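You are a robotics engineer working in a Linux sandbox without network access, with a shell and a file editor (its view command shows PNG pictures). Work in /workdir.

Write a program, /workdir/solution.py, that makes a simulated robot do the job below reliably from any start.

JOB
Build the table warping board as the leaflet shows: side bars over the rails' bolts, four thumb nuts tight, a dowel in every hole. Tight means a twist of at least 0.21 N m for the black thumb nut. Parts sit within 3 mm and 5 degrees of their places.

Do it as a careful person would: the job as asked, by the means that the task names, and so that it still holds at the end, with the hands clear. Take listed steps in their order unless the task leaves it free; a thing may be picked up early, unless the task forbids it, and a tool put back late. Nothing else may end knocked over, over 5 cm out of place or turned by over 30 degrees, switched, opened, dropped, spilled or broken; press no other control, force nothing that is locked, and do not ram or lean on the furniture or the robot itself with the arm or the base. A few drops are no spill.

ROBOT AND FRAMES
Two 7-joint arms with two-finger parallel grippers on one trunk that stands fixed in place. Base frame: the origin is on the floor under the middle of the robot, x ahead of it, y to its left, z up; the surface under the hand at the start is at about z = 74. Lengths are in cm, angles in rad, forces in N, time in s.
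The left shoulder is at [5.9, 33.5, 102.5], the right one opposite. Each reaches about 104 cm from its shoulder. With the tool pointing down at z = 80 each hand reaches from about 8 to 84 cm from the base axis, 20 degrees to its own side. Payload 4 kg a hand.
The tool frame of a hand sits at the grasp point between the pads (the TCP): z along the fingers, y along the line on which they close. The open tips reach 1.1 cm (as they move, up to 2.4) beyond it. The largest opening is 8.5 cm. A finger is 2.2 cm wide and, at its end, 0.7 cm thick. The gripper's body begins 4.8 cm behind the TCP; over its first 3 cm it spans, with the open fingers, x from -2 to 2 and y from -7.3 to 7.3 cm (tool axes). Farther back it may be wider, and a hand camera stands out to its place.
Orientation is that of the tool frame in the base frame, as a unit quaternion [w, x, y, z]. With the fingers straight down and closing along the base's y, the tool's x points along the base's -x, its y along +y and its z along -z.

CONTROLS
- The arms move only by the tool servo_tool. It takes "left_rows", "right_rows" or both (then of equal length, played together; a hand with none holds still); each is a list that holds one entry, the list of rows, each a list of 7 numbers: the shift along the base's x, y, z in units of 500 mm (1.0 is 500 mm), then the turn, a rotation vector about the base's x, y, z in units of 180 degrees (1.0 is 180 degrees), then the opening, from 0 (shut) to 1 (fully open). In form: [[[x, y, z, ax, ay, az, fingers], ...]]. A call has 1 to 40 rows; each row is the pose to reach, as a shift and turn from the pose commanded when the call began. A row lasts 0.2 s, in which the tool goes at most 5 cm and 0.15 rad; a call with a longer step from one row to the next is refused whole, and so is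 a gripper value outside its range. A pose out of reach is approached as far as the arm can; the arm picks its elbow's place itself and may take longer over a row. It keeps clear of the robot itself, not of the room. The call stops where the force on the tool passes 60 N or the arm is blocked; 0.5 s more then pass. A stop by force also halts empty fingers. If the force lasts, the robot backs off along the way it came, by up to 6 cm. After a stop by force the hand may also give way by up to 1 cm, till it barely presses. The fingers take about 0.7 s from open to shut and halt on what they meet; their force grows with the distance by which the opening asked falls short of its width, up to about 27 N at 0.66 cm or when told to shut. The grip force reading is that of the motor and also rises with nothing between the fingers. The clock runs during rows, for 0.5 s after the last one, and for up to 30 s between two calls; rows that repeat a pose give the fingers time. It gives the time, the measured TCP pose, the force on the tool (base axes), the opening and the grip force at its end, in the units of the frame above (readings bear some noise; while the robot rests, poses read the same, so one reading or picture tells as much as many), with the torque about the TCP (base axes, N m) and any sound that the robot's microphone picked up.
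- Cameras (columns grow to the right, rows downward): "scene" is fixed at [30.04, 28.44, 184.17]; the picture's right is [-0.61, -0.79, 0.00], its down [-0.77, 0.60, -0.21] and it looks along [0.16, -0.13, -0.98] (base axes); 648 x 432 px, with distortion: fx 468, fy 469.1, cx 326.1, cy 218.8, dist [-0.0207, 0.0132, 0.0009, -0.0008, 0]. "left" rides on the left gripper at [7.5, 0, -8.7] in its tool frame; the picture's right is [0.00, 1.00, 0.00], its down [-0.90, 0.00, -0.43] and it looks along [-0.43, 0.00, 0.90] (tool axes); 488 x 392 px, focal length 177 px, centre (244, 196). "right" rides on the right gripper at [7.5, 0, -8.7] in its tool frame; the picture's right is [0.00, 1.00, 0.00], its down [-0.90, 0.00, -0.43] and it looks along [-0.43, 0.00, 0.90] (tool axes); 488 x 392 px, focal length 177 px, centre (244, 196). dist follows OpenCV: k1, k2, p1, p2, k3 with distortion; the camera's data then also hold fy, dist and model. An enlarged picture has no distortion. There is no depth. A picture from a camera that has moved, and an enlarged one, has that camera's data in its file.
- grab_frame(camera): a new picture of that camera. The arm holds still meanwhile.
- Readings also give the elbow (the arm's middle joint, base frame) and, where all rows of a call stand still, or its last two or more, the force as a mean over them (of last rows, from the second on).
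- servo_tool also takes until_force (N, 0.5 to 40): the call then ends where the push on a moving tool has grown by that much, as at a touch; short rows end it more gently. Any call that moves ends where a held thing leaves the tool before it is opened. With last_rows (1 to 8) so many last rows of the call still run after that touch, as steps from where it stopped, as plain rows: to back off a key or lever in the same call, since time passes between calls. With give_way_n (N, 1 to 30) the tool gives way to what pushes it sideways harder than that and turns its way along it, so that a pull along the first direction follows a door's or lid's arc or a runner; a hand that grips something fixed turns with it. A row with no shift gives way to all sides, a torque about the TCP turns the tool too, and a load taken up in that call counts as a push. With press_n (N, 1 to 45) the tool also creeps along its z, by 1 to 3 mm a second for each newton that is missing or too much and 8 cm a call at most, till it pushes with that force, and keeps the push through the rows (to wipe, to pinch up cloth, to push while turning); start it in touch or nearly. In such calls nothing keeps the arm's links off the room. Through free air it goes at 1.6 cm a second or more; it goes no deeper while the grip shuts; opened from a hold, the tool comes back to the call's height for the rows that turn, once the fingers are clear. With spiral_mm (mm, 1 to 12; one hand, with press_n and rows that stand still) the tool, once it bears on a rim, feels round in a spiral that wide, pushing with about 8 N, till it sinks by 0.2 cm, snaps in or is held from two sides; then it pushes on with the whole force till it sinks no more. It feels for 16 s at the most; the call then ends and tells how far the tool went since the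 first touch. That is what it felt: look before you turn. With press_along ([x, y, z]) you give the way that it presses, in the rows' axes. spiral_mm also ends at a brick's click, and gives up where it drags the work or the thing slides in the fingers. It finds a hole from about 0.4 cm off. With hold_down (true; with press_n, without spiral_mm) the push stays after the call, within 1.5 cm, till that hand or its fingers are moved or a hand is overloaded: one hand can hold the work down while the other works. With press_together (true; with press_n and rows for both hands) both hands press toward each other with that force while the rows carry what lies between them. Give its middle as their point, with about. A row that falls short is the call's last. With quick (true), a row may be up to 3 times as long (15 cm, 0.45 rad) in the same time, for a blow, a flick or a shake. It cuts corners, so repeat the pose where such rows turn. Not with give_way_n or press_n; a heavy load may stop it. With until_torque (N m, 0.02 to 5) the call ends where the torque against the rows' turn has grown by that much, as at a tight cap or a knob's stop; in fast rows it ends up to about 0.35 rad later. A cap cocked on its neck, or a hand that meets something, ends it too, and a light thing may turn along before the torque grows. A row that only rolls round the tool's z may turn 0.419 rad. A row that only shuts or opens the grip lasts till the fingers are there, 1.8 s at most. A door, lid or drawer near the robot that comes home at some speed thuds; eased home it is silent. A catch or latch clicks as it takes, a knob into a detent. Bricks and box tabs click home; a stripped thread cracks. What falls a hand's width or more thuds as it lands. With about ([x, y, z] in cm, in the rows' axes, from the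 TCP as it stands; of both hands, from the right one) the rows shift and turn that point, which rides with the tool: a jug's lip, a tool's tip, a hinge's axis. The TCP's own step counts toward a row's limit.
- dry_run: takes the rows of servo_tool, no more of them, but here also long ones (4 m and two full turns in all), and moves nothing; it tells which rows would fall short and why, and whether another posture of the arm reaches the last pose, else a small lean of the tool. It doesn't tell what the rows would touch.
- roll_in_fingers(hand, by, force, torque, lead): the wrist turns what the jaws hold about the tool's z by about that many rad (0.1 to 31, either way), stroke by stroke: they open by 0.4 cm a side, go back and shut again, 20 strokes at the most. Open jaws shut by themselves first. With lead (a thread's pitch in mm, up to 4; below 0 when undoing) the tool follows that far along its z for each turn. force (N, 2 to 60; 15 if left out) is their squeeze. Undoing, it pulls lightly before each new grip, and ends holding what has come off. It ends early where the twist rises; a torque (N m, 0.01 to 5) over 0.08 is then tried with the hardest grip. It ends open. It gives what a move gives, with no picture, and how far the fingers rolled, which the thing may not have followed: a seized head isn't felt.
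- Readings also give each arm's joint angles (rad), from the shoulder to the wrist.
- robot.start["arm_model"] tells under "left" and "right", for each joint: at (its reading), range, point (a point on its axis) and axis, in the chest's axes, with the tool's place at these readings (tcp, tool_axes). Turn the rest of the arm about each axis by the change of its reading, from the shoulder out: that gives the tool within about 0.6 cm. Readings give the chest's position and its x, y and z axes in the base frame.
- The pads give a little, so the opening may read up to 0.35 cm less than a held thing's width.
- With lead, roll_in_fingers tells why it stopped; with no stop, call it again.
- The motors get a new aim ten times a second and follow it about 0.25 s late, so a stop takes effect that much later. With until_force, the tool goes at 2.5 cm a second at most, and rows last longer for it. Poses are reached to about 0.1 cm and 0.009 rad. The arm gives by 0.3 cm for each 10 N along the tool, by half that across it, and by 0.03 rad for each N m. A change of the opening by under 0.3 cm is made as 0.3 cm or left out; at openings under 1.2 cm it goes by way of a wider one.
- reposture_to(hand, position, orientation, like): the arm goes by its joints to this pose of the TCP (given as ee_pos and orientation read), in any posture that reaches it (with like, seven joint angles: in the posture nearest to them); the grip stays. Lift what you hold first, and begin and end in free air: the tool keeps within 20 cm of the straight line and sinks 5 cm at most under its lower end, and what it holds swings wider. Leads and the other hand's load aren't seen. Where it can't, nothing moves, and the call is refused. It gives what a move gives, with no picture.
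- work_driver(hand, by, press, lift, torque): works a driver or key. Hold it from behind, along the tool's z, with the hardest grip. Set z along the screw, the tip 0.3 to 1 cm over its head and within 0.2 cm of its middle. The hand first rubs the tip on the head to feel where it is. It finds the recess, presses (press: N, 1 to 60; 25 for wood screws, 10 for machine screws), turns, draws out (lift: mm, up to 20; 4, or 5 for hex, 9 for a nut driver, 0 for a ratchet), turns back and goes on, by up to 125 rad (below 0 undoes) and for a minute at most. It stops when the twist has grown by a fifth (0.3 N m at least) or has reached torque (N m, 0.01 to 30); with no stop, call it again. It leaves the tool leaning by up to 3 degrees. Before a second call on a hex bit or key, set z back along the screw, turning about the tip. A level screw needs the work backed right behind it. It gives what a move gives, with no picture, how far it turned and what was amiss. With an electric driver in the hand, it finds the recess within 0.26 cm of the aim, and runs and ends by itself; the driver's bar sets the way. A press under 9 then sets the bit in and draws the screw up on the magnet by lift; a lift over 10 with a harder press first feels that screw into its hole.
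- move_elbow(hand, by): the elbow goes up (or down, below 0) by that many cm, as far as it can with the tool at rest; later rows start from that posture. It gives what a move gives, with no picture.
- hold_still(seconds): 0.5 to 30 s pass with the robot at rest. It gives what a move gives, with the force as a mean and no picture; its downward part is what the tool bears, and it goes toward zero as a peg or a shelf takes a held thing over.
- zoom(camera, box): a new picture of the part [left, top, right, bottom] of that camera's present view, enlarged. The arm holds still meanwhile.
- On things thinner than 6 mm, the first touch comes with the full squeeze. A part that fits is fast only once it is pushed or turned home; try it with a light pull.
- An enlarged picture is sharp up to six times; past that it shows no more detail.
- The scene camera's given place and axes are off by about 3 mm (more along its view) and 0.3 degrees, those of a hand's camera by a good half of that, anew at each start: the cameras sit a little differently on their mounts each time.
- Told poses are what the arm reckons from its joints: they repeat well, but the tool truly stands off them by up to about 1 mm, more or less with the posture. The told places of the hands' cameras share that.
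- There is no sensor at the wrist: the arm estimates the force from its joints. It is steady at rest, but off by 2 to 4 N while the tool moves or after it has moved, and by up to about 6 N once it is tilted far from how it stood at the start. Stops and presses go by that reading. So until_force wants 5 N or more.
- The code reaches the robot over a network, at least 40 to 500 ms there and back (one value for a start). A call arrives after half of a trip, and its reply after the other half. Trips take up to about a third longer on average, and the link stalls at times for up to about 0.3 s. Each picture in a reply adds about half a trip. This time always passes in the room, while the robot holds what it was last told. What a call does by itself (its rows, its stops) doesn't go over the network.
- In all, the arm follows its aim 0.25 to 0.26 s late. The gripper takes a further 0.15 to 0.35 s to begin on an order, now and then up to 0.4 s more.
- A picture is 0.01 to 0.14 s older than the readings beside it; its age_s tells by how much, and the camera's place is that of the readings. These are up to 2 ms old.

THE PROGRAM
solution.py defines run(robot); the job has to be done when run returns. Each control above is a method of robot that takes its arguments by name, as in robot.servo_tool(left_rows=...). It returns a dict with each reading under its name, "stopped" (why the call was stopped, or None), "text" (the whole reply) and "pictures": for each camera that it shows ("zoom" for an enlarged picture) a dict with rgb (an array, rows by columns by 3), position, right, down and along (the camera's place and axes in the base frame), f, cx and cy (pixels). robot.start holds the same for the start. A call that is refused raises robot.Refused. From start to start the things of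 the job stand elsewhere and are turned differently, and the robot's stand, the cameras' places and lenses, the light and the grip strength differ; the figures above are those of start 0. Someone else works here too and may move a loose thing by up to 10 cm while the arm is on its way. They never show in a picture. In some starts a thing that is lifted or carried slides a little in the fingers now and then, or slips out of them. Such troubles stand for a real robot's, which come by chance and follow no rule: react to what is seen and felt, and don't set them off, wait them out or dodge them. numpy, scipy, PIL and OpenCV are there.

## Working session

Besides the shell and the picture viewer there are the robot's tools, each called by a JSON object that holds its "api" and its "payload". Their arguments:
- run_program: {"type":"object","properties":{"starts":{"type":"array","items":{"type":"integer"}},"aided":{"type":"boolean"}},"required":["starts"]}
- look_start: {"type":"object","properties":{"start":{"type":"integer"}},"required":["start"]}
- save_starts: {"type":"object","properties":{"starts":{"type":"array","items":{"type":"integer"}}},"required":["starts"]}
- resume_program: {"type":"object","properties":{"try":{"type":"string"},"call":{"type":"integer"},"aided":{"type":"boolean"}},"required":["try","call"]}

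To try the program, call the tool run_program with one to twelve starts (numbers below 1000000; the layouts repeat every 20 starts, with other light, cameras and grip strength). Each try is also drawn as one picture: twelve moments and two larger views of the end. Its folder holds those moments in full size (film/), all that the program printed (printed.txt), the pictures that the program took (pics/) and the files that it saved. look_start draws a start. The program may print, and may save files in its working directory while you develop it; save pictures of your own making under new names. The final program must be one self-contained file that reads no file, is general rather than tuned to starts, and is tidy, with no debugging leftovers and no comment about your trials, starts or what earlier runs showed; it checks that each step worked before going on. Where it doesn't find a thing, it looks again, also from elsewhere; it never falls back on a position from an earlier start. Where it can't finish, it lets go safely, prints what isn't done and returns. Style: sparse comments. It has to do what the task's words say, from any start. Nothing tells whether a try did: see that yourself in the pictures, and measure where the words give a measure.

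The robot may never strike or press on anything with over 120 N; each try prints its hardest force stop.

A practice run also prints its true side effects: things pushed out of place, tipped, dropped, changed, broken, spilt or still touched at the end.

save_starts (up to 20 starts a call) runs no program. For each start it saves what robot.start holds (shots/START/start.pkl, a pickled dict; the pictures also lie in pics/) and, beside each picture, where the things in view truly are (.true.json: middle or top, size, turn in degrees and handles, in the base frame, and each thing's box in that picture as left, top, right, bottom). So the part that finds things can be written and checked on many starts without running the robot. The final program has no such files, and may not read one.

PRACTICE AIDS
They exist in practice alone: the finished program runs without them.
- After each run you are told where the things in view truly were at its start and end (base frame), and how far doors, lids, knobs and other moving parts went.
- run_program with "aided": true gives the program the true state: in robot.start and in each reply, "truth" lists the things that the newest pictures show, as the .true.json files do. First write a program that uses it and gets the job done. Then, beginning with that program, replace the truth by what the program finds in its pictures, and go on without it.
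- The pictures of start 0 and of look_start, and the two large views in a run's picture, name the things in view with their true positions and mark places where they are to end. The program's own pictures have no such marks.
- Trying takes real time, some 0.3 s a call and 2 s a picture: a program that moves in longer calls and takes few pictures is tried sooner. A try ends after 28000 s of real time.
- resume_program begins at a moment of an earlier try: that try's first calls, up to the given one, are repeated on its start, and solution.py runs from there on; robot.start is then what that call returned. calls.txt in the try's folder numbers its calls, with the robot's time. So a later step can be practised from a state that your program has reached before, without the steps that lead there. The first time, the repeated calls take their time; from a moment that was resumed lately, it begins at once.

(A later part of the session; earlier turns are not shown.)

```bash
cd /workdir && W=110 ./lg 024_start5 | sed -n '/^STATE 493/,$p' | grep  "^DOWEL\|down\|^stands\|^in rack\|TROUBLE\|spiral" | sed 's/np.float64//g' | awk '{printf "%s | ", substr($0,1,75)} /stands/{print ""}'; echo; echo == 0; W=150 ./lg 024_start0 | sed -n '/^STATE/,$p' | grep  "^plan\|TROUBLE\|^nut 2\|^nut 3\|down\|^frame" | sed 's/np.float64//g' | head -60; echo == 7;  W=150 ./lg 024_start7 | tail -22
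```

```text
DOWEL ('head', 1) left [ 44.12 -19.09  85.8 ] [125.96   0.  ] 171.062166874 | in rack [-0.01 -0.15 -0.2 ] 0.575 [-0.07 -0.08 -0.03] 0.052 0.98 0.9 | dowel down -0.04856308706385737 | stands [0.05 0.03 0.07] 0.037 0.91 1.0 | 
DOWEL ('head', 2) left [ 39.68 -14.77  85.8 ] [124.93   0.  ] 165.242302710 | in rack [-0.1  -0.05 -0.2 ] 0.625 [-0.14  0.02 -0.01] 0.026 0.99 0.96 | dowel down -0.03945116063637788 | stands [0.02 0.03 0.04] 0.018 0.84 1.0 | 
DOWEL ('foot', 0) right [ 48.56 -19.09  85.8 ] [198.64   0.  ] 244.57138114 | in rack [ 0.04 -0.05 -0.2 ] 0.55 [-0.04 -0.07 -0.01] 0.029 0.93 0.97 | dowel down -0.05831091842769642 | stands [0.03 0.05 0.06] 0.035 0.98 1.0 | 
DOWEL ('left', 0) left [ 44.12 -14.77  85.8 ] [128.32   0.  ] 184.997518341 | in rack [ 0.03 -0.03 -0.2 ] 0.575 [-0.02  0.03 -0.  ] 0.01 0.99 0.95 | dowel down -0.1486516727414824 | stands [0.06 0.03 0.02] 0.043 0.98 1.0 | 
DOWEL ('left', 1) left [ 48.56 -14.65  85.8 ] [131.49   0.  ] 186.112985542 | in rack [ 0.04 -0.13 -0.2 ] 0.6 [-0.02 -0.05 -0.02] 0.044 0.99 0.91 | dowel down -0.17616556617679469 | stands [0.05 0.03 0.02] 0.044 0.96 1.0 | 
DOWEL ('left', 2) left [ 39.68 -10.33  85.8 ] [127.56   0.  ] 187.501790617 | in rack [-0.02  0.07 -0.2 ] 0.6 [-0.06  0.12  0.01] 0.005 0.99 0.99 | dowel down -0.15650223702263877 | stands [0.04 0.03 0.05] 0.044 1.0 1.0 | 
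DOWEL ('left', 3) left [ 44.12 -10.21  85.8 ] [131.11   0.  ] 189.275990675 | in rack [ 0.01 -0.1  -0.2 ] 0.5 [-0.06 -0.03 -0.01] 0.033 1.0 1.0 | dowel down -0.07269569228101891 | stands [0.05 0.02 0.07] 0.043 0.99 1.0 | 
DOWEL ('right', 0) right [ 48.56 -10.21  85.8 ] [208.59   0.  ] 223.7563153 | in rack [-0.03  0.09 -0.2 ] 0.525 [-0.08  0.07 -0.01] 0.02 0.94 0.95 | dowel down -0.11211211422092338 | stands [0.05 0.01 0.06] 0.038 0.99 1.0 | 
DOWEL ('right', 1) right [39.68 -5.77 85.8 ] [219.31   0.  ] 227.2820275995 | in rack [-0.11  0.15 -0.2 ] 0.575 [-0.16  0.15 -0.01] 0.02 0.93 0.92 | dowel down -0.08990845719441443 | stands [-0.   -0.01  0.08] 0.038 0.98 1.0 | 
DOWEL ('right', 2) right [44.12 -5.77 85.8 ] [215.9   0. ] 231.176994326583 | in rack [-0.05 -0.03 -0.2 ] 0.4 [-0.11  0.11 -0.01] 0.022 0.91 0.96 | dowel down -0.0771503424214075 | stands [ 0.05 -0.01  0.07] 0.039 0.99 1.0 | 
DOWEL ('right', 3) right [48.56 -5.77 85.8 ] [212.97   0.  ] 235.4604536615 | in rack [-0.03  0.11 -0.2 ] 0.55 [-0.09  0.1  -0.01] 0.027 0.95 0.97 | dowel down -0.07814553296136073 | stands [0.01 0.02 0.06] 0.039 0.99 1.0 | 

== 0
frame True [59.19, 15.54, 74.04] -89.9 ('foot', [-0.07, -24.05], -0.02) ('right', [15.88, -12.04], -0.03) ('left', [-16.09, -12.01], -0.25)
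nut 2 [37.85 -6.86 75.28] 0.09 1.0 1.0
plan left 0.64 4.2 [37.74 -6.17 76.7 ] [99.05 17.19  0.  ] [147.51  17.19   0.  ]
nut 3 [0.05 0.12 0.04] 0.8541666666666666
nut down -0.3934303057446925
TROUBLE the thumb nut is not on its bolt
frame True [59.12, 15.54, 74.14] -89.92 ('foot', [-0.07, -24.05], -0.01) ('right', [15.88, -12.05], -0.03) ('left', [-16.1, -12.01], -0.26)
nut 2 [ 40.69 -15.14  76.05] 0.019 1.0 1.0
plan left 2.13 4.2 [ 40.69 -15.14  77.31] [125.55   0.     0.  ] [147.47   0.     0.  ]
nut 3 [-0.02 -0.08  0.03] 0.9375
nut down -0.6508359056235008
nut 2 [59.21 -0.49 78.48] 0.171 0.85 1.0
nut 2 [59.23 -0.35 77.82] 0.099 0.83 1.0
frame True [59.13, 15.61, 74.03] -89.74 ('foot', [-0.09, -23.88], -0.23) ('right', [15.92, -12.02], 0.3) ('left', [-15.98, -11.91], -0.3)
frame True [59.12, 15.62, 74.05] -89.75 ('foot', [-0.08, -23.9], -0.21) ('right', [15.95, -12.02], 0.34) ('left', [-15.98, -11.92], -0.3)
nut 2 [ 45.51 -22.44  75.97] 0.044 1.0 1.0
plan right 0.32 4.2 [ 45.16 -22.44  77.33] [180.96   8.59   0.  ] [228.41   8.59   0.  ]
nut 3 [0.02 0.06 0.06] 1.0
nut down -0.5583178737190962
nut 2 [35.22 -0.34 78.19] 0.045 1.0 1.0
nut 2 [35.22 -0.42 77.77] 0.078 1.0 1.0
frame True [59.14, 15.58, 74.06] -89.77 ('foot', [-0.01, -23.93], -0.28) ('right', [15.94, -12.02], 0.28) ('left', [-16.03, -11.91], -0.24)
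nut 2 [ 61.78 -28.97  75.39] 0.017 1.0 1.0
plan left -0.56 4.2 [ 61.1  -28.21  76.8 ] [131.8   25.78   0.  ] [177.88  25.78   0.  ]
nut 3 [-0.04 -0.02  0.01] 1.0
TROUBLE something is in the way at the thumb nut
frame True [59.13, 15.59, 74.16] -89.77 ('foot', [-0.02, -23.91], -0.23) ('right', [15.93, -12.02], 0.26) ('left', [-16.03, -11.92], -0.25)
nut 2 [ 61.77 -28.99  75.42] 0.023 1.0 1.0
plan left -0.55 4.2 [ 61.09 -28.22  76.83] [131.78  25.78   0.  ] [177.89  25.78   0.  ]
nut 3 [-0.01 -0.03 -0.03] 1.0
TROUBLE something is in the way at the thumb nut
frame True [59.14, 15.57, 74.07] -89.78 ('foot', [-0.01, -23.9], -0.27) ('right', [15.93, -12.02], 0.25) ('left', [-16.03, -11.91], -0.24)
nut 2 [ 61.79 -29.02  75.36] 0.01 1.0 1.0
plan left -0.59 4.2 [ 61.11 -28.26  76.77] [131.78  25.78   0.  ] [177.87  25.78   0.  ]
nut 3 [-0.05  0.01  0.02] 1.0
TROUBLE something is in the way at the thumb nut
frame True [59.07, 15.59, 74.11] -89.79 ('foot', [-0.01, -23.93], -0.24) ('right', [15.95, -12.02], 0.29) ('left', [-16.03, -11.92], -0.24)
nut 2 [ 61.77 -29.02  75.43] 0.021 1.0 1.0
plan left -0.57 4.2 [ 61.09 -28.25  76.84] [131.77  25.78   0.  ] [177.89  25.78   0.  ]
nut 3 [-0.05  0.06  0.02] 1.0
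TROUBLE something is in the way at the thumb nut
frame True [59.11, 15.64, 74.07] -89.75 ('foot', [-0.01, -23.92], -0.25) ('right', [15.93, -12.02], 0.27) ('left', [-16.03, -11.91], -0.26)
nut 2 [ 61.79 -28.98  75.41] 0.021 1.0 1.0
plan left -0.57 4.2 [ 61.11 -28.22  76.82] [131.8   25.78   0.  ] [177.94  25.78   0.  ]
nut 3 [-0.01 -0.05  0.01] 1.0
TROUBLE something is in the way at the thumb nut
frame True [59.16, 15.61, 74.06] -89.78 ('foot', [-0.01, -23.93], -0.25) ('right', [15.94, -12.03], 0.26) ('left', [-16.04, -11.91], -0.26)
nut 2 [ 61.78 -28.98  75.31] 0.012 1.0 1.0
plan left -0.56 4.2 [ 61.1  -28.22  76.72] [131.79  25.78   0.  ] [177.91  25.78   0.  ]
nut 3 [-0.02 -0.03  0.02] 1.0
TROUBLE something is in the way at the thumb nut
frame True [59.13, 15.62, 74.01] -89.8 ('foot', [-0.01, -23.93], -0.24) ('right', [15.94, -12.02], 0.3) ('left', [-16.03, -11.92], -0.24)
nut 2 [ 61.77 -28.98  75.44] 0.025 1.0 1.0
plan left -0.56 4.2 [ 61.09 -28.22  76.86] [131.78  25.78   0.  ] [177.93  25.78   0.  ]
nut 3 [ 0.01 -0.04 -0.02] 1.0
TROUBLE something is in the way at the thumb nut
frame True [59.15, 15.58, 74.05] -89.76 ('foot', [-0.01, -23.92], -0.23) ('right', [15.94, -12.02], 0.29) ('left', [-16.03, -11.91], -0.24)
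nut 2 [ 61.75 -28.98  75.34] 0.017 1.0 1.0
plan left -0.54 4.2 [ 61.07 -28.22  76.75] [131.77  25.78  -0.  ] [177.88  25.78   0.  ]
nut 3 [-0.04 -0.12  0.01] 1.0
== 7
frame True [51.55, 11.0, 74.04] -90.11 ('foot', [-0.04, -23.94], -0.16)
shows 1.0
held 0.9615384615384616 [ 0.08  0.   -0.04] 0.003473194001690474
settled 3 0.033
down -0.022335273880176476
frame True [51.56, 10.99, 74.04] -90.11 ('foot', [-0.05, -24.05], 0.07)
located right [45.172, 52.772, 74.629] 4.65 0.0
shows 1.0
TROUBLE the side bar is not in the fingers
frame False [51.56, 10.99, 74.04] -90.11 ('foot', [-0.05, -24.05], 0.07) ('right', [-41.77, -6.47], 4.75)
located head [51.622, 10.975, 74.004] -90.11 0.001
located foot [27.51, 11.066, 74.005] -90.07 0.0
TROUBLE the side bar is nowhere to be seen
frame False [51.62, 10.97, 74.0] -90.11 ('foot', [-0.04, -24.11], 0.04) ('right', [-41.79, -6.53], 4.76)
located head [51.591, 10.958, 74.032] -90.13 0.001
located foot [27.531, 11.083, 74.001] -90.0 0.001
TROUBLE the side bar is nowhere to be seen
frame False [51.59, 10.96, 74.03] -90.13 ('foot', [-0.07, -24.06], 0.13) ('right', [-41.8, -6.51], 4.77)
located head [51.603, 10.954, 74.037] -90.1 0.001
located foot [27.552, 11.082, 74.016] -90.05 0.001
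TROUBLE the side bar is nowhere to be seen
>> Not done: the frame, the thumb nuts, the dowels (the side bar is nowhere to be seen).
```

```bash
cd /workdir && W=170 ./lg 024_start19 | sed -n '/^STATE/,$p' | grep  "^plan\|TROUBLE\|^nut 2\|down\|^frame\|^tight\|spiral" | sed 's/np.float64//g' | cut -c1-140 | head -70; grep -m3 "out of reach" runs/024_start19/log.txt | cut -c1-400
```

```text
frame True [54.55, 21.0, 74.03] -90.06 ('foot', [-0.04, -23.96], 0.02) ('right', [15.94, -11.92], -0.02) ('left', [-15.98, -11.91], -0.03)
nut 2 [29.06 -3.85 76.13] 0.014 1.0 1.0
plan left 3.52 4.2 [29.06 -3.85 77.39] [121.85   0.     0.  ] [149.67   0.     0.  ]
nut down -0.18761920425460799
nut down -0.5404002635971267
nut 2 [54.52  5.04 78.46] 0.163 1.0 1.0
nut 2 [54.48  5.06 77.74] 0.044 0.9 1.0
tight [-0.09  0.03  1.31]
frame True [54.52, 21.09, 74.01] -90.08 ('foot', [-0.02, -23.9], -0.2) ('right', [15.97, -11.98], 0.41) ('left', [-15.99, -11.91], 0.15)
frame True [54.56, 21.06, 74.0] -90.03 ('foot', [-0.03, -23.9], -0.18) ('right', [15.97, -12.01], 0.35) ('left', [-16.0, -11.91], 0.12)
nut 2 [ 34.27 -14.04  76.22] 0.025 0.98 1.0
plan right 0.78 4.2 [ 33.94 -14.16  77.58] [199.94   8.59   0.  ] [237.52   8.59   0.  ]
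nut down -0.42548042206859404
nut 2 [30.54  5.15 78.59] 0.073 1.0 1.0
nut 2 [30.55  5.15 77.84] 0.049 1.0 1.0
tight [-0.02  0.09  1.44]
frame True [54.62, 20.94, 74.07] -90.39 ('foot', [0.02, -23.89], -0.17) ('right', [15.97, -12.0], 0.34) ('left', [-15.98, -11.94], 0.4)
nut 2 [ 28.07 -21.37  76.14] 0.011 1.0 1.0
plan left 3.89 4.2 [ 28.07 -21.37  77.39] [112.04   0.     0.  ] [184.02   0.     0.  ]
nut down -0.41600608239095604
TROUBLE the thumb nut is not on its bolt
frame True [54.65, 20.96, 74.07] -90.39 ('foot', [0.02, -23.87], -0.17) ('right', [15.96, -12.0], 0.34) ('left', [-15.98, -11.94], 0.39)
nut 2 [ 36.05 -24.93  75.49] 0.01 1.0 1.0
plan left 0.84 4.2 [ 36.05 -24.93  76.74] [102.69   0.     0.  ] [184.04   0.     0.  ]
nut down -0.2541286843240499
nut 2 [53.54 37.57 77.65] 0.221 0.44 0.0
TROUBLE the thumb nut is not on its bolt
frame True [54.63, 20.95, 74.03] -90.37 ('foot', [0.01, -23.88], -0.17) ('right', [15.95, -12.0], 0.33) ('left', [-15.98, -11.93], 0.33)
nut 2 [53.47 37.4  77.12] 0.273 0.48 0.0
nut 2 [57.02 40.35 75.56] 0.036 0.94 1.0
plan left 0.8 4.2 [57.02 40.35 76.82] [231.52   0.     0.  ] [184.02   0.     0.  ]
nut down -0.07888101947621917
nut down -0.2204580471257941
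spiral -0.6804580471257822
nut 2 [54.75 36.85 78.43] 0.069 1.0 1.0
nut 2 [54.72 36.83 77.74] 0.072 1.0 1.0
tight [-0.05 -0.14  1.3 ]
frame True [54.43, 20.77, 74.06] -91.0 ('foot', [0.02, -23.9], -0.13) ('right', [15.97, -12.0], 0.38) ('left', [-15.95, -11.95], 0.43)
nut 2 [49.99 38.1  77.74] 0.019 1.0 1.0
plan left 5.0 4.2 [49.99 38.1  79.39] [185.91   0.     0.  ] [188.13   0.     0.  ]
nut down -0.2771147355438245
nut 2 [31.95 37.65 77.65] 0.248 0.52 0.0
TROUBLE the thumb nut is not on its bolt
frame True [54.43, 20.78, 74.04] -90.99 ('foot', [0.02, -23.91], -0.11) ('right', [15.97, -12.0], 0.35) ('left', [-15.95, -11.96], 0.43)
TROUBLE a thumb nut is nowhere to be seen
frame True [54.41, 20.82, 74.03] -90.98 ('foot', [0.03, -23.91], -0.18) ('right', [15.97, -12.0], 0.36) ('left', [-15.95, -11.96], 0.44)
TROUBLE a thumb nut is nowhere to be seen
frame True [54.42, 20.83, 74.05] -90.98 ('foot', [0.02, -23.9], -0.17) ('right', [15.96, -12.01], 0.34) ('left', [-15.94, -11.95], 0.44)
TROUBLE a thumb nut is nowhere to be seen
frame True [54.41, 20.87, 74.0] -90.98 ('foot', [0.03, -23.9], -0.14) ('right', [15.97, -12.0], 0.39) ('left', [-15.94, -11.96], 0.43)
TROUBLE the left hand did not get where it should (out of reach)
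frame True [54.37, 20.85, 74.0] -91.02 ('foot', [0.04, -23.91], -0.02) ('right', [15.97, -12.0], 0.42) ('left', [-15.95, -11.97], 0.41)
TROUBLE the left hand did not get where it should (out of reach)
frame True [54.37, 20.82, 74.02] -91.01 ('foot', [0.03, -23.92], -0.06) ('right', [15.97, -12.0], 0.4) ('left', [-15.95, -11.96], 0.42)
TROUBLE the left arm cannot get out of the way
frame True [54.38, 20.86, 74.01] -91.03 ('foot', [0.03, -23.9], -0.15) ('right', [15.96, -12.0], 0.42) ('left', [-15.95, -11.97], 0.42)
TROUBLE the left hand did not get where it should (out of reach)
  [1756] l [ 30.22  61.47 108.07] [180.1  -0.1  -0. ] F [-2.2  1.3  0.4] M [0.08, -0.14, -0.06] w 8.53 j7 1.522  left hand out of reach, approached as far as the arm can: row 14 (row 14: joint 1 at its end (1 is at the shoulder); short by 0.6 cm and 0.0 rad)
  [1781] l [ 39.97  60.1  108.03] [180.1  -0.1  -0. ] F [-0.7  0.5  1.4] M [0.11, -0.01, 0.07] w 8.53 j7 1.374  left hand out of reach, approached as far as the arm can: row 4 (row 4: joint 1 at its end (1 is at the shoulder); short by 1.9 cm and 0.0 rad)
TROUBLE the left hand did not get where it should (out of reach)
```

```bash
cd /workdir && for k in "024_start19 -0.416" "024_start19 -0.254" "024_start5 -0.307" "024_start0 -0.393" "024_start5 -0.562"; do set -- $k; echo "== $k"; grep -B11 -A7 -m1 "^nut down $2" runs/$1/log.txt | sed 's/np.float64//g; s/M \[[^]]*\]//; s/stopped in row.*/STOP/' | cut -c1-120 | grep -v "^nut 3"; done
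```

```text
== 024_start19 -0.416
  [963] l [ 28.1  -21.5   77.39] [112.   -0.1  -0.1] F [-1.3  1.3  1.4]  w 2.58 j7 -0.23 
  [970] l [49.79 26.12 90.53] [170.6   0.1  -0. ] F [-3.2  1.1  1.9]  w 2.58 j7 -0.052 
  [972] l [54.74 36.99 83.26] [183.8  -0.1   0.1] F [-0.4  1.   0.4]  w 2.58 j7 -0.003 
  view 90
in hand [ 0.32  0.03 -0.02] 0.013 0.77 1.0
refit [ 0.06  0.06 -0.02] 26
  [974] l [55.13 37.01 80.52] [183.8  -0.1   0.1] F [-1.1  1.1  1.2]  w 2.58 j7 -0.005 
  [976] l [55.12 37.03 80.61] [184.2  -0.1   0.1] F [-1.   1.9  2.2]  w 2.58 j7 -0.009 
settled 1 0.04
  [978] l [55.17 37.05 79.82] [184.2  -0.1   0.1] F [-0.4  2.3  2.5]  w 2.58 j7 -0.009 STOP
  [979] l [55.18 37.05 79.82] [184.2  -0.1   0.1] F [-0.3  2.4  2. ]  w 2.58 j7 -0.009 STOP
nut down -0.41600608239095604
  [981] l [55.19 37.05 79.82] [184.2  -0.1   0.1] F [-0.2  2.5  1.7]  w 3.94 j7 -0.009 
  [982] l [55.14 37.07 82.85] [184.2  -0.    0.1] F [0.  1.3 1. ]  w 3.94 j7 -0.007 
  [984] l [49.22 36.59 93.7 ] [183.9   0.   -0.2] F [-1.   1.3  0.3]  w 8.53 j7 -0.003 
  view 91
nut 1 [54.98 37.05 79.11] 0.0 1.0
TROUBLE the thumb nut is not on its bolt
STATE 338
== 024_start19 -0.254
  [1015] l [ 36.01 -24.93  76.72] [102.6   0.   -0.3] F [-1.2  1.1  1.6]  w 4.25 j7 0.04 
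  [1017] l [ 36.   -24.92  76.73] [102.6   0.   -0.2] F [-1.3  1.1  1.7]  w 2.72 j7 0.04 
  [1023] l [49.86 20.95 90.49] [162.8   0.1   0.3] F [0.  1.2 1.4]  w 2.58 j7 -0.086 
  [1026] l [54.74 37.08 83.24] [184.1   0.1   0.2] F [0.7 1.7 0.7]  w 2.58 j7 -0.051 
  view 97
in hand [ 0.11  0.02 -0.15] 0.041 0.65 1.0
refit [ 0.03  0.04 -0.02] 26
  [1028] l [54.85 37.05 80.72] [184.1   0.1   0.2] F [-2.3  1.   2. ]  w 2.58 j7 -0.054 
settled 0 0.033
  [1030] l [54.91 37.04 80.14] [184.1   0.1   0.2] F [-1.6  1.9  1.6]  w 2.58 j7 -0.054 STOP
  [1032] l [54.9  37.04 80.12] [184.1  -0.    0.2] F [-1.3  1.6  2.5]  w 2.58 j7 -0.054 STOP
nut down -0.2541286843240499
  [1033] l [54.9  37.04 80.12] [184.1  -0.    0.2] F [-0.7  1.5  2.1]  w 4.01 j7 -0.054 
  [1034] l [54.89 37.05 83.12] [184.1   0.1   0.2] F [-0.6  3.3  2.4]  w 4.01 j7 -0.049 
  [1036] l [49.32 36.68 93.74] [184.1  -0.1  -0.2] F [0.5 1.5 1.6]  w 8.53 j7 -0.037 
  view 98
nut 1 [53.57 37.54 77.43] 0.42 0.04
  [1038] l [46.13 44.57 93.74] [184.1  -0.1  -0. ] F [-1.8  2.4  0.4]  w 8.53 j7 0.176 
  view 99
== 024_start5 -0.307
  [894] l [ 25.62 -23.19  76.86] [35.5 -4.6  6.8] F [ 0.  -0.2  0.4]  w 4.24 j7 1.047 
  [896] l [ 25.64 -23.19  76.87] [35.5 -4.6  6.5] F [-0.6 -0.2 -0.2]  w 2.68 j7 1.042 
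  [902] l [48.69 24.11 90.5 ] [152.2  -0.8   1.2] F [ 0.8 -0.4 -0.1]  w 2.68 j7 0.346 
  [905] l [54.95 37.03 83.36] [184.   -0.1  -0.1] F [-0.9 -0.2  0.7]  w 2.68 j7 0.162 
  view 82
in hand [ 0.12 -0.04 -0.15] 0.031 0.79 1.0
refit [0.01 0.1  0.  ] 20
  [906] l [55.08 37.07 80.83] [184.    0.   -0.1] F [-1.2 -1.   1.1]  w 2.68 j7 0.171 
settled 0 0.039
  [908] l [55.09 37.09 80.21] [184.   -0.1  -0.1] F [-1.1 -1.2  0.1]  w 2.68 j7 0.171 STOP
  [910] l [55.1  37.09 80.21] [184.   -0.1  -0.1] F [-1.5 -1.2  0.4]  w 2.68 j7 0.171 STOP
nut down -0.30707466024542496
  [911] l [55.11 37.08 80.21] [184.   -0.1  -0.1] F [-1.1 -1.1  0. ]  w 3.96 j7 0.171 
  [912] l [55.09 37.   83.21] [184.    0.   -0.1] F [-1.4  0.1 -1.1]  w 3.96 j7 0.157 
  [914] l [49.58 36.57 93.8 ] [184.    0.2  -0.1] F [-1.4  0.8  1.4]  w 8.52 j7 0.115 
  view 83
nut 1 [55.24 37.04 79.02] 0.0 0.92
TROUBLE the thumb nut is not on its bolt
STATE 316
== 024_start0 -0.393
  [304] l [37.82 -6.05 76.73] [99.2 17.1 -0.1] F [ 0.1 -1.   1.1]  w 4.2 j7 0.152 
  [306] l [37.81 -6.05 76.73] [99.2 17.1 -0.1] F [ 0.  -0.9  1.2]  w 2.81 j7 0.152 
  [311] l [58.62 -0.05 83.35] [147.5  17.4   0.2] F [-0.6 -0.5  0.7]  w 2.71 j7 -0.278 
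  view 53
in hand [-0.02  0.03 -0.06] 0.011 0.21 0.12
refit [ 0.   -0.11 -0.  ] 1
  [313] l [58.54 -0.08 80.74] [147.6  17.4   0.2] F [-0.1  0.4  0.7]  w 2.71 j7 -0.293 
  [314] l [58.61 -0.09 80.72] [147.7  17.    0.1] F [0.1 0.1 1. ]  w 2.71 j7 -0.291 
settled 1 0.014
  [317] l [58.65 -0.13 80.03] [147.7  17.1   0.2] F [-0.4  0.   1.5]  w 2.71 j7 -0.295 STOP
  [318] l [58.67 -0.14 80.02] [147.7  17.1   0.2] F [ 0.2 -0.1  0.9]  w 2.71 j7 -0.293 STOP
nut down -0.3934303057446925
  [320] l [58.68 -0.14 80.02] [147.7  17.1   0.2] F [ 0.4 -0.1  0.8]  w 4.03 j7 -0.295 
  [321] l [58.63 -0.1  83.02] [147.7  17.    0.1] F [ 0.  -0.1 -2.2]  w 4.03 j7 -0.274 
  [323] l [54.53  2.5  93.82] [147.3   0.4  -0.2] F [ 1.2 -1.1  0.5]  w 8.52 j7 -0.157 
  view 54
nut 1 [59.34 -0.57 78.94] 0.08 1.0
TROUBLE the thumb nut is not on its bolt
STATE 170
== 024_start5 -0.562
  [634] l [ 31.98 -10.04  78.91] [121.1   0.2   0.1] F [ 0.4 -0.1 -0.2]  w 4.24 j7 -0.127 
  [636] l [ 31.98 -10.1   77.37] [121.1   0.1   0.1] F [ 0.5 -0.2  0. ]  w 4.24 j7 -0.131 
  [638] l [ 31.96 -10.08  77.36] [120.7   0.1   0.1] F [ 0.4 -0.3 -0.1]  w 2.64 j7 -0.127 
  [642] l [28.69  6.98 83.16] [130.6   0.   -0.3] F [-0.4  0.   0.2]  w 2.6 j7 -0.11 
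  view 72
in hand [ 0.04 -0.06 -0.06] 0.021 0.71 1.0
refit [ 0.05 -0.02 -0.07] 51
  [644] l [28.68  6.96 80.5 ] [130.6  -0.1  -0.2] F [-1.   0.  -0.2]  w 2.6 j7 -0.127 
settled 0 0.031
  [646] l [28.67  6.94 79.69] [130.6   0.   -0.3] F [-1.6 -1.   0.7]  w 2.6 j7 -0.133 STOP
  [647] l [28.66  6.94 79.69] [130.6   0.   -0.3] F [-1.8 -0.9  0.8]  w 2.6 j7 -0.133 STOP
nut down -0.5621794245881006
  [648] l [28.66  6.94 79.69] [130.6   0.   -0.3] F [-1.7 -0.8  0.4]  w 4.0 j7 -0.133 
  [649] l [28.7   6.93 82.71] [130.6   0.1  -0.2] F [-2.   0.6 -1.3]  w 4.0 j7 -0.115 
  [651] l [25.09 11.24 93.85] [130.7   0.3   0.4] F [-0.8  0.1 -0.2]  w 8.52 j7 -0.007 
  view 73
nut 1 [28.58  7.07 77.81] 0.94 1.0
  [652] l [23.54 20.29 93.77] [130.7   0.2   0.4] F [-0.7 -0.1  1.5]  w 8.52 j7 0.271 
  view 74
```

```bash
cd /workdir && wc -l src/*.py && cat src/a_core.py
```

```text
  316 src/a_core.py
   92 src/a_image.py
  216 src/b_beams.py
   32 src/c_calib.py
   66 src/d_nuts.py
   80 src/e_dowels.py
  104 src/f_plan.py
  179 src/g_bench.py
  123 src/h_frame.py
  231 src/i_nuts.py
  132 src/j_dowels.py
   15 src/k_run.py
   50 src/z_debug.py
 1636 total
"""Builds the table warping board: rails, side bars, thumb nuts, dowels. Lengths in cm, angles in rad."""
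import itertools

import cv2
import numpy as np
from scipy import ndimage
from scipy.optimize import least_squares
from scipy.spatial.transform import Rotation

PI = np.pi
UP = np.array([0.0, 0.0, 1.0])
FULL_OPENING = 8.5
WRIST_LENGTH = 31.0
PARKING = {"left": (30, 62, 108), "right": (34, -45, 108)}
CAMERA_PLACE = np.array([7.5, 0.0, -8.8])
CAMERA_AXES = Rotation.from_euler("y", -0.4445).as_matrix() @ np.array([[0, -1, 0], [1, 0, 0], [0, 0, 1.0]])


class Trouble(Exception):
    """A step did not work out as it should."""


def wrap(angle, period=2 * PI):
    return (angle + period / 2) % period - period / 2


def unit(angle):
    return np.array([np.cos(angle), np.sin(angle), 0.0])


def about_z(angle):
    return Rotation.from_euler("z", angle).as_matrix()


def at_height(point, z):
    return np.array([point[0], point[1], z], float)


def tool_axes(angles):
    """Axes of a tool that points down at angles (yaw, pitch, roll) = 0."""
    return Rotation.from_euler("ZYX", angles).as_matrix() @ np.diag([-1.0, 1.0, -1.0])


def tool_angles(axes, near_yaw):
    yaw, pitch, roll = Rotation.from_matrix(axes @ np.diag([-1.0, 1.0, -1.0])).as_euler("ZYX")
    return np.array([near_yaw + wrap(yaw - near_yaw), pitch, roll])


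def circle(count):
    return np.array([unit(angle) for angle in np.linspace(0, 2 * PI, count, endpoint=False)])


def plane_grid(centre, half, step):
    """Points of a level patch; rows run along x and columns along y."""
    half = np.broadcast_to(half, 2)
    x, y = np.meshgrid(*(np.arange(-h, h + 1e-6, step) for h in half), indexing="ij")
    return np.stack([x, y, 0 * x], -1) + centre


def apart(a, b):
    """Level distance."""
    return np.linalg.norm(np.asarray(a)[..., :2] - np.asarray(b)[..., :2], axis=-1)


def tip_depth(opening):
    """How far the fingertips reach beyond the TCP."""
    return np.interp(opening, [2.0, 3.4, 4.6, 6.0, 8.5], [2.41, 2.3, 2.16, 1.9, 1.07])


def facing(point, distance, angles, ahead=1.5):
    """The tool pose that has the point that far beyond the TCP and a little toward the camera."""
    return np.r_[point - tool_axes(angles) @ [ahead, 0, distance], angles]


class Pose:
    def __init__(self, pos, axes):
        self.pos, self.axes = np.array(pos, float), np.array(axes, float)

    @classmethod
    def flat(cls, pos, yaw):
        return cls(pos, about_z(yaw))

    def __call__(self, points):
        return self.pos + np.asarray(points, float) @ self.axes.T

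    def __mul__(self, other):
        return Pose(self(other.pos), self.axes @ other.axes)

    def inverse(self):
        return Pose(-self.pos @ self.axes, self.axes.T)

    def nudged(self, change):
        return self * Pose(change[:3], Rotation.from_rotvec(change[3:]).as_matrix())

    @property
    def yaw(self):
        return np.arctan2(self.axes[1, 0], self.axes[0, 0])

    @property
    def tilt(self):
        return np.arccos(min(abs(self.axes[2, 2]), 1.0))


class View:
    """A picture of a hand camera with the tool pose that it was taken from."""

    def __init__(self, picture, tcp, mount):
        self.rgb = np.asarray(picture["rgb"], np.float32)
        self.f = picture["f"]
        self.centre = np.array([picture["cx"], picture["cy"]])
        left, _, right = np.linalg.svd(np.stack([picture[k] for k in ("right", "down", "along")], 1))
        self.tool = left @ right @ CAMERA_AXES.T
        self.tcp = np.array(tcp, float)
        self.set_mount(mount)

    def set_mount(self, mount):
        self.origin = self.tcp + self.tool @ (CAMERA_PLACE + mount[:3])
        self.axes = self.tool @ Rotation.from_rotvec(mount[3:]).as_matrix() @ CAMERA_AXES

    def project(self, points):
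        local = (np.asarray(points, float) - self.origin) @ self.axes
        return self.centre + self.f * local[..., :2] / np.maximum(local[..., 2:], 1e-3)

    def rays(self, pixels):
        flat = (np.asarray(pixels, float) - self.centre) / self.f
        return np.concatenate([flat, np.ones_like(flat[..., :1])], -1) @ self.axes.T

    def on_plane(self, pixels, z):
        rays = self.rays(pixels)
        return self.origin + rays * ((z - self.origin[2]) / rays[..., 2])[..., None]

    def sample(self, points, image=None):
        """Colours where the points fall in the picture; NaN outside it."""
        pixels = (self.project(points) - 0.5).astype(np.float32)
        image = self.rgb if image is None else image
        return cv2.remap(image, pixels[..., 0], pixels[..., 1], cv2.INTER_LINEAR, borderValue=(np.nan,) * 4)

    def in_front(self, points):
        """Whether the points lie in the part of the picture that the gripper leaves free."""
        local = (points - self.origin) @ self.axes
        return local[..., 1] < 0.13 * local[..., 2]

    def patch(self, z, step, half=45):
        """A level grid over what the picture shows."""
        width, height = self.rgb.shape[1::-1]
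        return plane_grid(self.on_plane([width / 2, height / 3], z), min(half * 200 / self.f + 4, half), step)


class Arm:
    def __init__(self, robot, side):
        self.robot, self.side = robot, side
        model = robot.start["arm_model"][side]
        self.shoulder = np.array(robot.start["chest position"]) + np.array(model["point"][1])
        self.partner, self.calibrated = None, False
        self.roll_sign = -np.sign(np.dot(model["axis"][6], model["tool_axes"][2]))
        self.lens = robot.start["pictures"].get(side) or robot.grab_frame(camera=side)["pictures"][side]
        self.mount = np.zeros(6)
        self.read(robot.start)
        self.opening = min(self.width, FULL_OPENING)
        self.adopt()

    def read(self, reply):
        self.pos = np.array(reply[self.side + "_ee_pos"], float)
        w, x, y, z = reply[self.side + "_orientation"]
        self.axes = Rotation.from_quat([x, y, z, w]).as_matrix()
        self.force = np.array(reply[self.side + "_ft_force"], float)
        self.width = reply[self.side + "_gripper_width"]
        self.joints = np.array(reply[self.side + "_joint angles"], float)
        self.angles = tool_angles(self.axes, self.easy_yaw(self.pos) + self.roll_sign * self.joints[6])
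        self.reply = reply

    def adopt(self, share=1.0):
        """Draws the reckoned command toward the measured pose."""
        if share == 1.0:
            self.aim = np.r_[self.pos, self.angles]
        else:
            self.aim = self.aim + share * (np.r_[self.pos, self.angles] - self.aim)

    def easy_yaw(self, point):
        """The yaw at which the last joint is in the middle of its range."""
        return PI + np.arctan2(point[1] - self.shoulder[1], point[0] - self.shoulder[0])

    def yaw_near(self, point, yaw, period=2 * PI):
        easy = self.easy_yaw(point)
        return easy + wrap(yaw - easy, period)

    def reach_margin(self, point, angles=(0, 0, 0)):
        wrist = np.asarray(point, float) - WRIST_LENGTH * tool_axes(angles)[:, 2]
        span = np.linalg.norm(wrist - self.shoulder, axis=-1)
        return np.minimum(span - 24.5, 72.0 - span)

    def pose_for(self, goal, held):
        """The pose that brings a held thing to its goal, with the yaw that is nearest to the present one."""
        hand = goal * held.inverse()
        return np.r_[hand.pos, tool_angles(hand.axes, self.aim[3])]

    def pose(self, pos=None, yaw=None, pitch=None, roll=None):
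        pose = self.aim.copy()
        if pos is not None:
            pose[:3] = pos
        if yaw is not None:
            pose[3:] = yaw, 0.0, 0.0
        if pitch is not None:
            pose[4] = pitch
        if roll is not None:
            pose[5] = roll
        return pose

    def play(self, poses, **options):
        """One servo call through the poses, one a row."""
        start = tool_axes(self.aim[3:])
        rows = [[*((pose[:3] - self.aim[:3]) / 50),
                 *(Rotation.from_matrix(tool_axes(pose[3:]) @ start.T).as_rotvec() / PI),
                 self.opening / FULL_OPENING] for pose in poses]
        reply = self.robot.servo_tool(**{self.side + "_rows": [np.array(rows).tolist()]}, **options)
        self.read(reply)
        self.aim = np.array(poses[-1], float)
        miss = np.r_[self.pos, self.angles] - self.aim
        arrived = not reply["stopped"] and np.linalg.norm(miss[:3]) < 0.6 and np.abs(miss[3:]).max() < 0.06
        self.adopt(0.15 if arrived and "press_n" not in options else 1.0)
        return arrived

    def follow(self, waypoints, speed=18.0, opening=None, rest=0, **options):
        """Straight legs through the waypoints; tells whether the last one was reached."""
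        if opening is not None:
            self.opening = float(np.clip(opening, 0, FULL_OPENING))
        poses, last = [], self.aim
        for target in waypoints:
            step = target - last
            count = max(np.linalg.norm(step[:3]) / (0.2 * speed), np.abs(step[3:]).sum() / 0.14, 1)
            count = int(np.ceil(count - 1e-6))
            poses += [last + step * (k + 1) / count for k in range(count)]
            last = target
        poses += [last] * rest
        while poses:
            count = 1
            while (count < min(40, len(poses)) and np.abs(poses[count][:3] - self.aim[:3]).max() < 48
                   and np.abs(poses[count][3:] - self.aim[3:]).sum() < 3.0):
                count += 1
            if not self.play(poses[:count], **options):
                return False
            poses = poses[count:]
        return True

    def move(self, pos=None, yaw=None, pitch=None, roll=None, **options):
        return self.follow([self.pose(pos, yaw, pitch, roll)], **options)

    def settle(self, target, points=((0, 0, 0),), tolerance=0.04, **options):
        """Comes at a pose afresh until friction leaves these points of the tool's frame close to their places."""
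        self.go(target, **options)
        wanted = Pose(target[:3], tool_axes(target[3:]))(points)
        for count in range(8):
            if apart(self.hand(points), wanted).max() < tolerance * (1 + count / 6):
                break
            aim = self.aim + 0.3 * (target - np.r_[self.pos, self.angles])
            self.play([aim + [0.2, 0.2, 0.4, 0.03, 0, 0]] * 2 + [aim])
        log("settled", count, apart(self.hand(points), wanted).max().round(3))

    def route(self, target, height):
        """Up to the height, across and down."""
        start, end = self.aim.copy(), target.copy()
        start[2], end[2] = max(start[2], height), max(end[2], height)
        return [b for a, b in zip((self.aim, start, end), (start, end, target)) if np.abs(b - a).max() > 1e-6] or [target]

    def park(self):
        place = PARKING[self.side]
        if np.linalg.norm(self.pos - place) > 3 and not self.follow(self.route(self.pose(place, PI), 100)):
            raise Trouble(f"the {self.side} arm cannot get out of the way")

    def travel(self, target, height, **options):
        """Only one arm works at a time."""
        self.partner.park()
        return self.follow(self.route(target, height), **options)

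    def grip(self, opening):
        self.move(opening=opening)

    @property
    def hand(self):
        return Pose(self.pos, self.axes)

    def go(self, target, height=0.0, **options):
        if not self.travel(target, height, **options):
            raise Trouble(f"the {self.side} hand did not get where it should ({self.reply['stopped'] or 'out of reach'})")

    def lower(self, z, speed=1.5, force=6):
        """Goes down to a height unless a touch stops it twice in one place; gives the way that is left."""
        for _ in range(4):
            before = self.pos[2]
            if self.move(at_height(self.aim, z), speed=speed, until_force=force) or before - self.pos[2] < 0.12:
                break
        return self.pos[2] - z

    def check_hold(self, width, name):
        if abs(self.width - width) > 0.4:
            raise Trouble(f"the {name} is not in the fingers")

    def viewpoint(self, point, distance, yaw=None, ahead=1.5):
        """The most upright pose within reach that has the point in plain view, that far beyond the TCP."""
        yaw = self.easy_yaw(point) if yaw is None else yaw
        poses = [facing(point, distance, (yaw, pitch, 0), ahead) for pitch in (0, 0.15, -0.15, 0.3, -0.3, 0.45, 0.6)]
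        return max(poses, key=lambda pose: min(self.reach_margin(pose[:3], pose[3:]), 0.5))

    def look(self, points=None, margin=0.0):
        """A picture, enlarged around the points where they are given."""
        if points is None:
            return View(self.robot.grab_frame(camera=self.side)["pictures"][self.side], self.pos, self.mount)
        points = (np.reshape(points, (-1, 1, 3)) + margin * circle(8)).reshape(-1, 3)
        local = (self.hand.inverse()(points) - CAMERA_PLACE) @ CAMERA_AXES
        pixels = [self.lens["cx"], self.lens["cy"]] + self.lens["f"] * local[:, :2] / np.maximum(local[:, 2:], 1.0)
        half = np.array(self.lens["rgb"].shape[1::-1]) / 2
        low, high = np.clip(pixels.min(0), 0, 2 * half), np.clip(pixels.max(0), 0, 2 * half)
        size = half * np.clip(np.max((high - low) / (2 * half)), 1 / 6, 0.99)
        middle = np.clip((low + high) / 2, size, 2 * half - size)
        reply = self.robot.zoom(camera=self.side, box=np.r_[middle - size, middle + size].tolist())
        return View(reply["pictures"]["zoom"], self.pos, self.mount)
```

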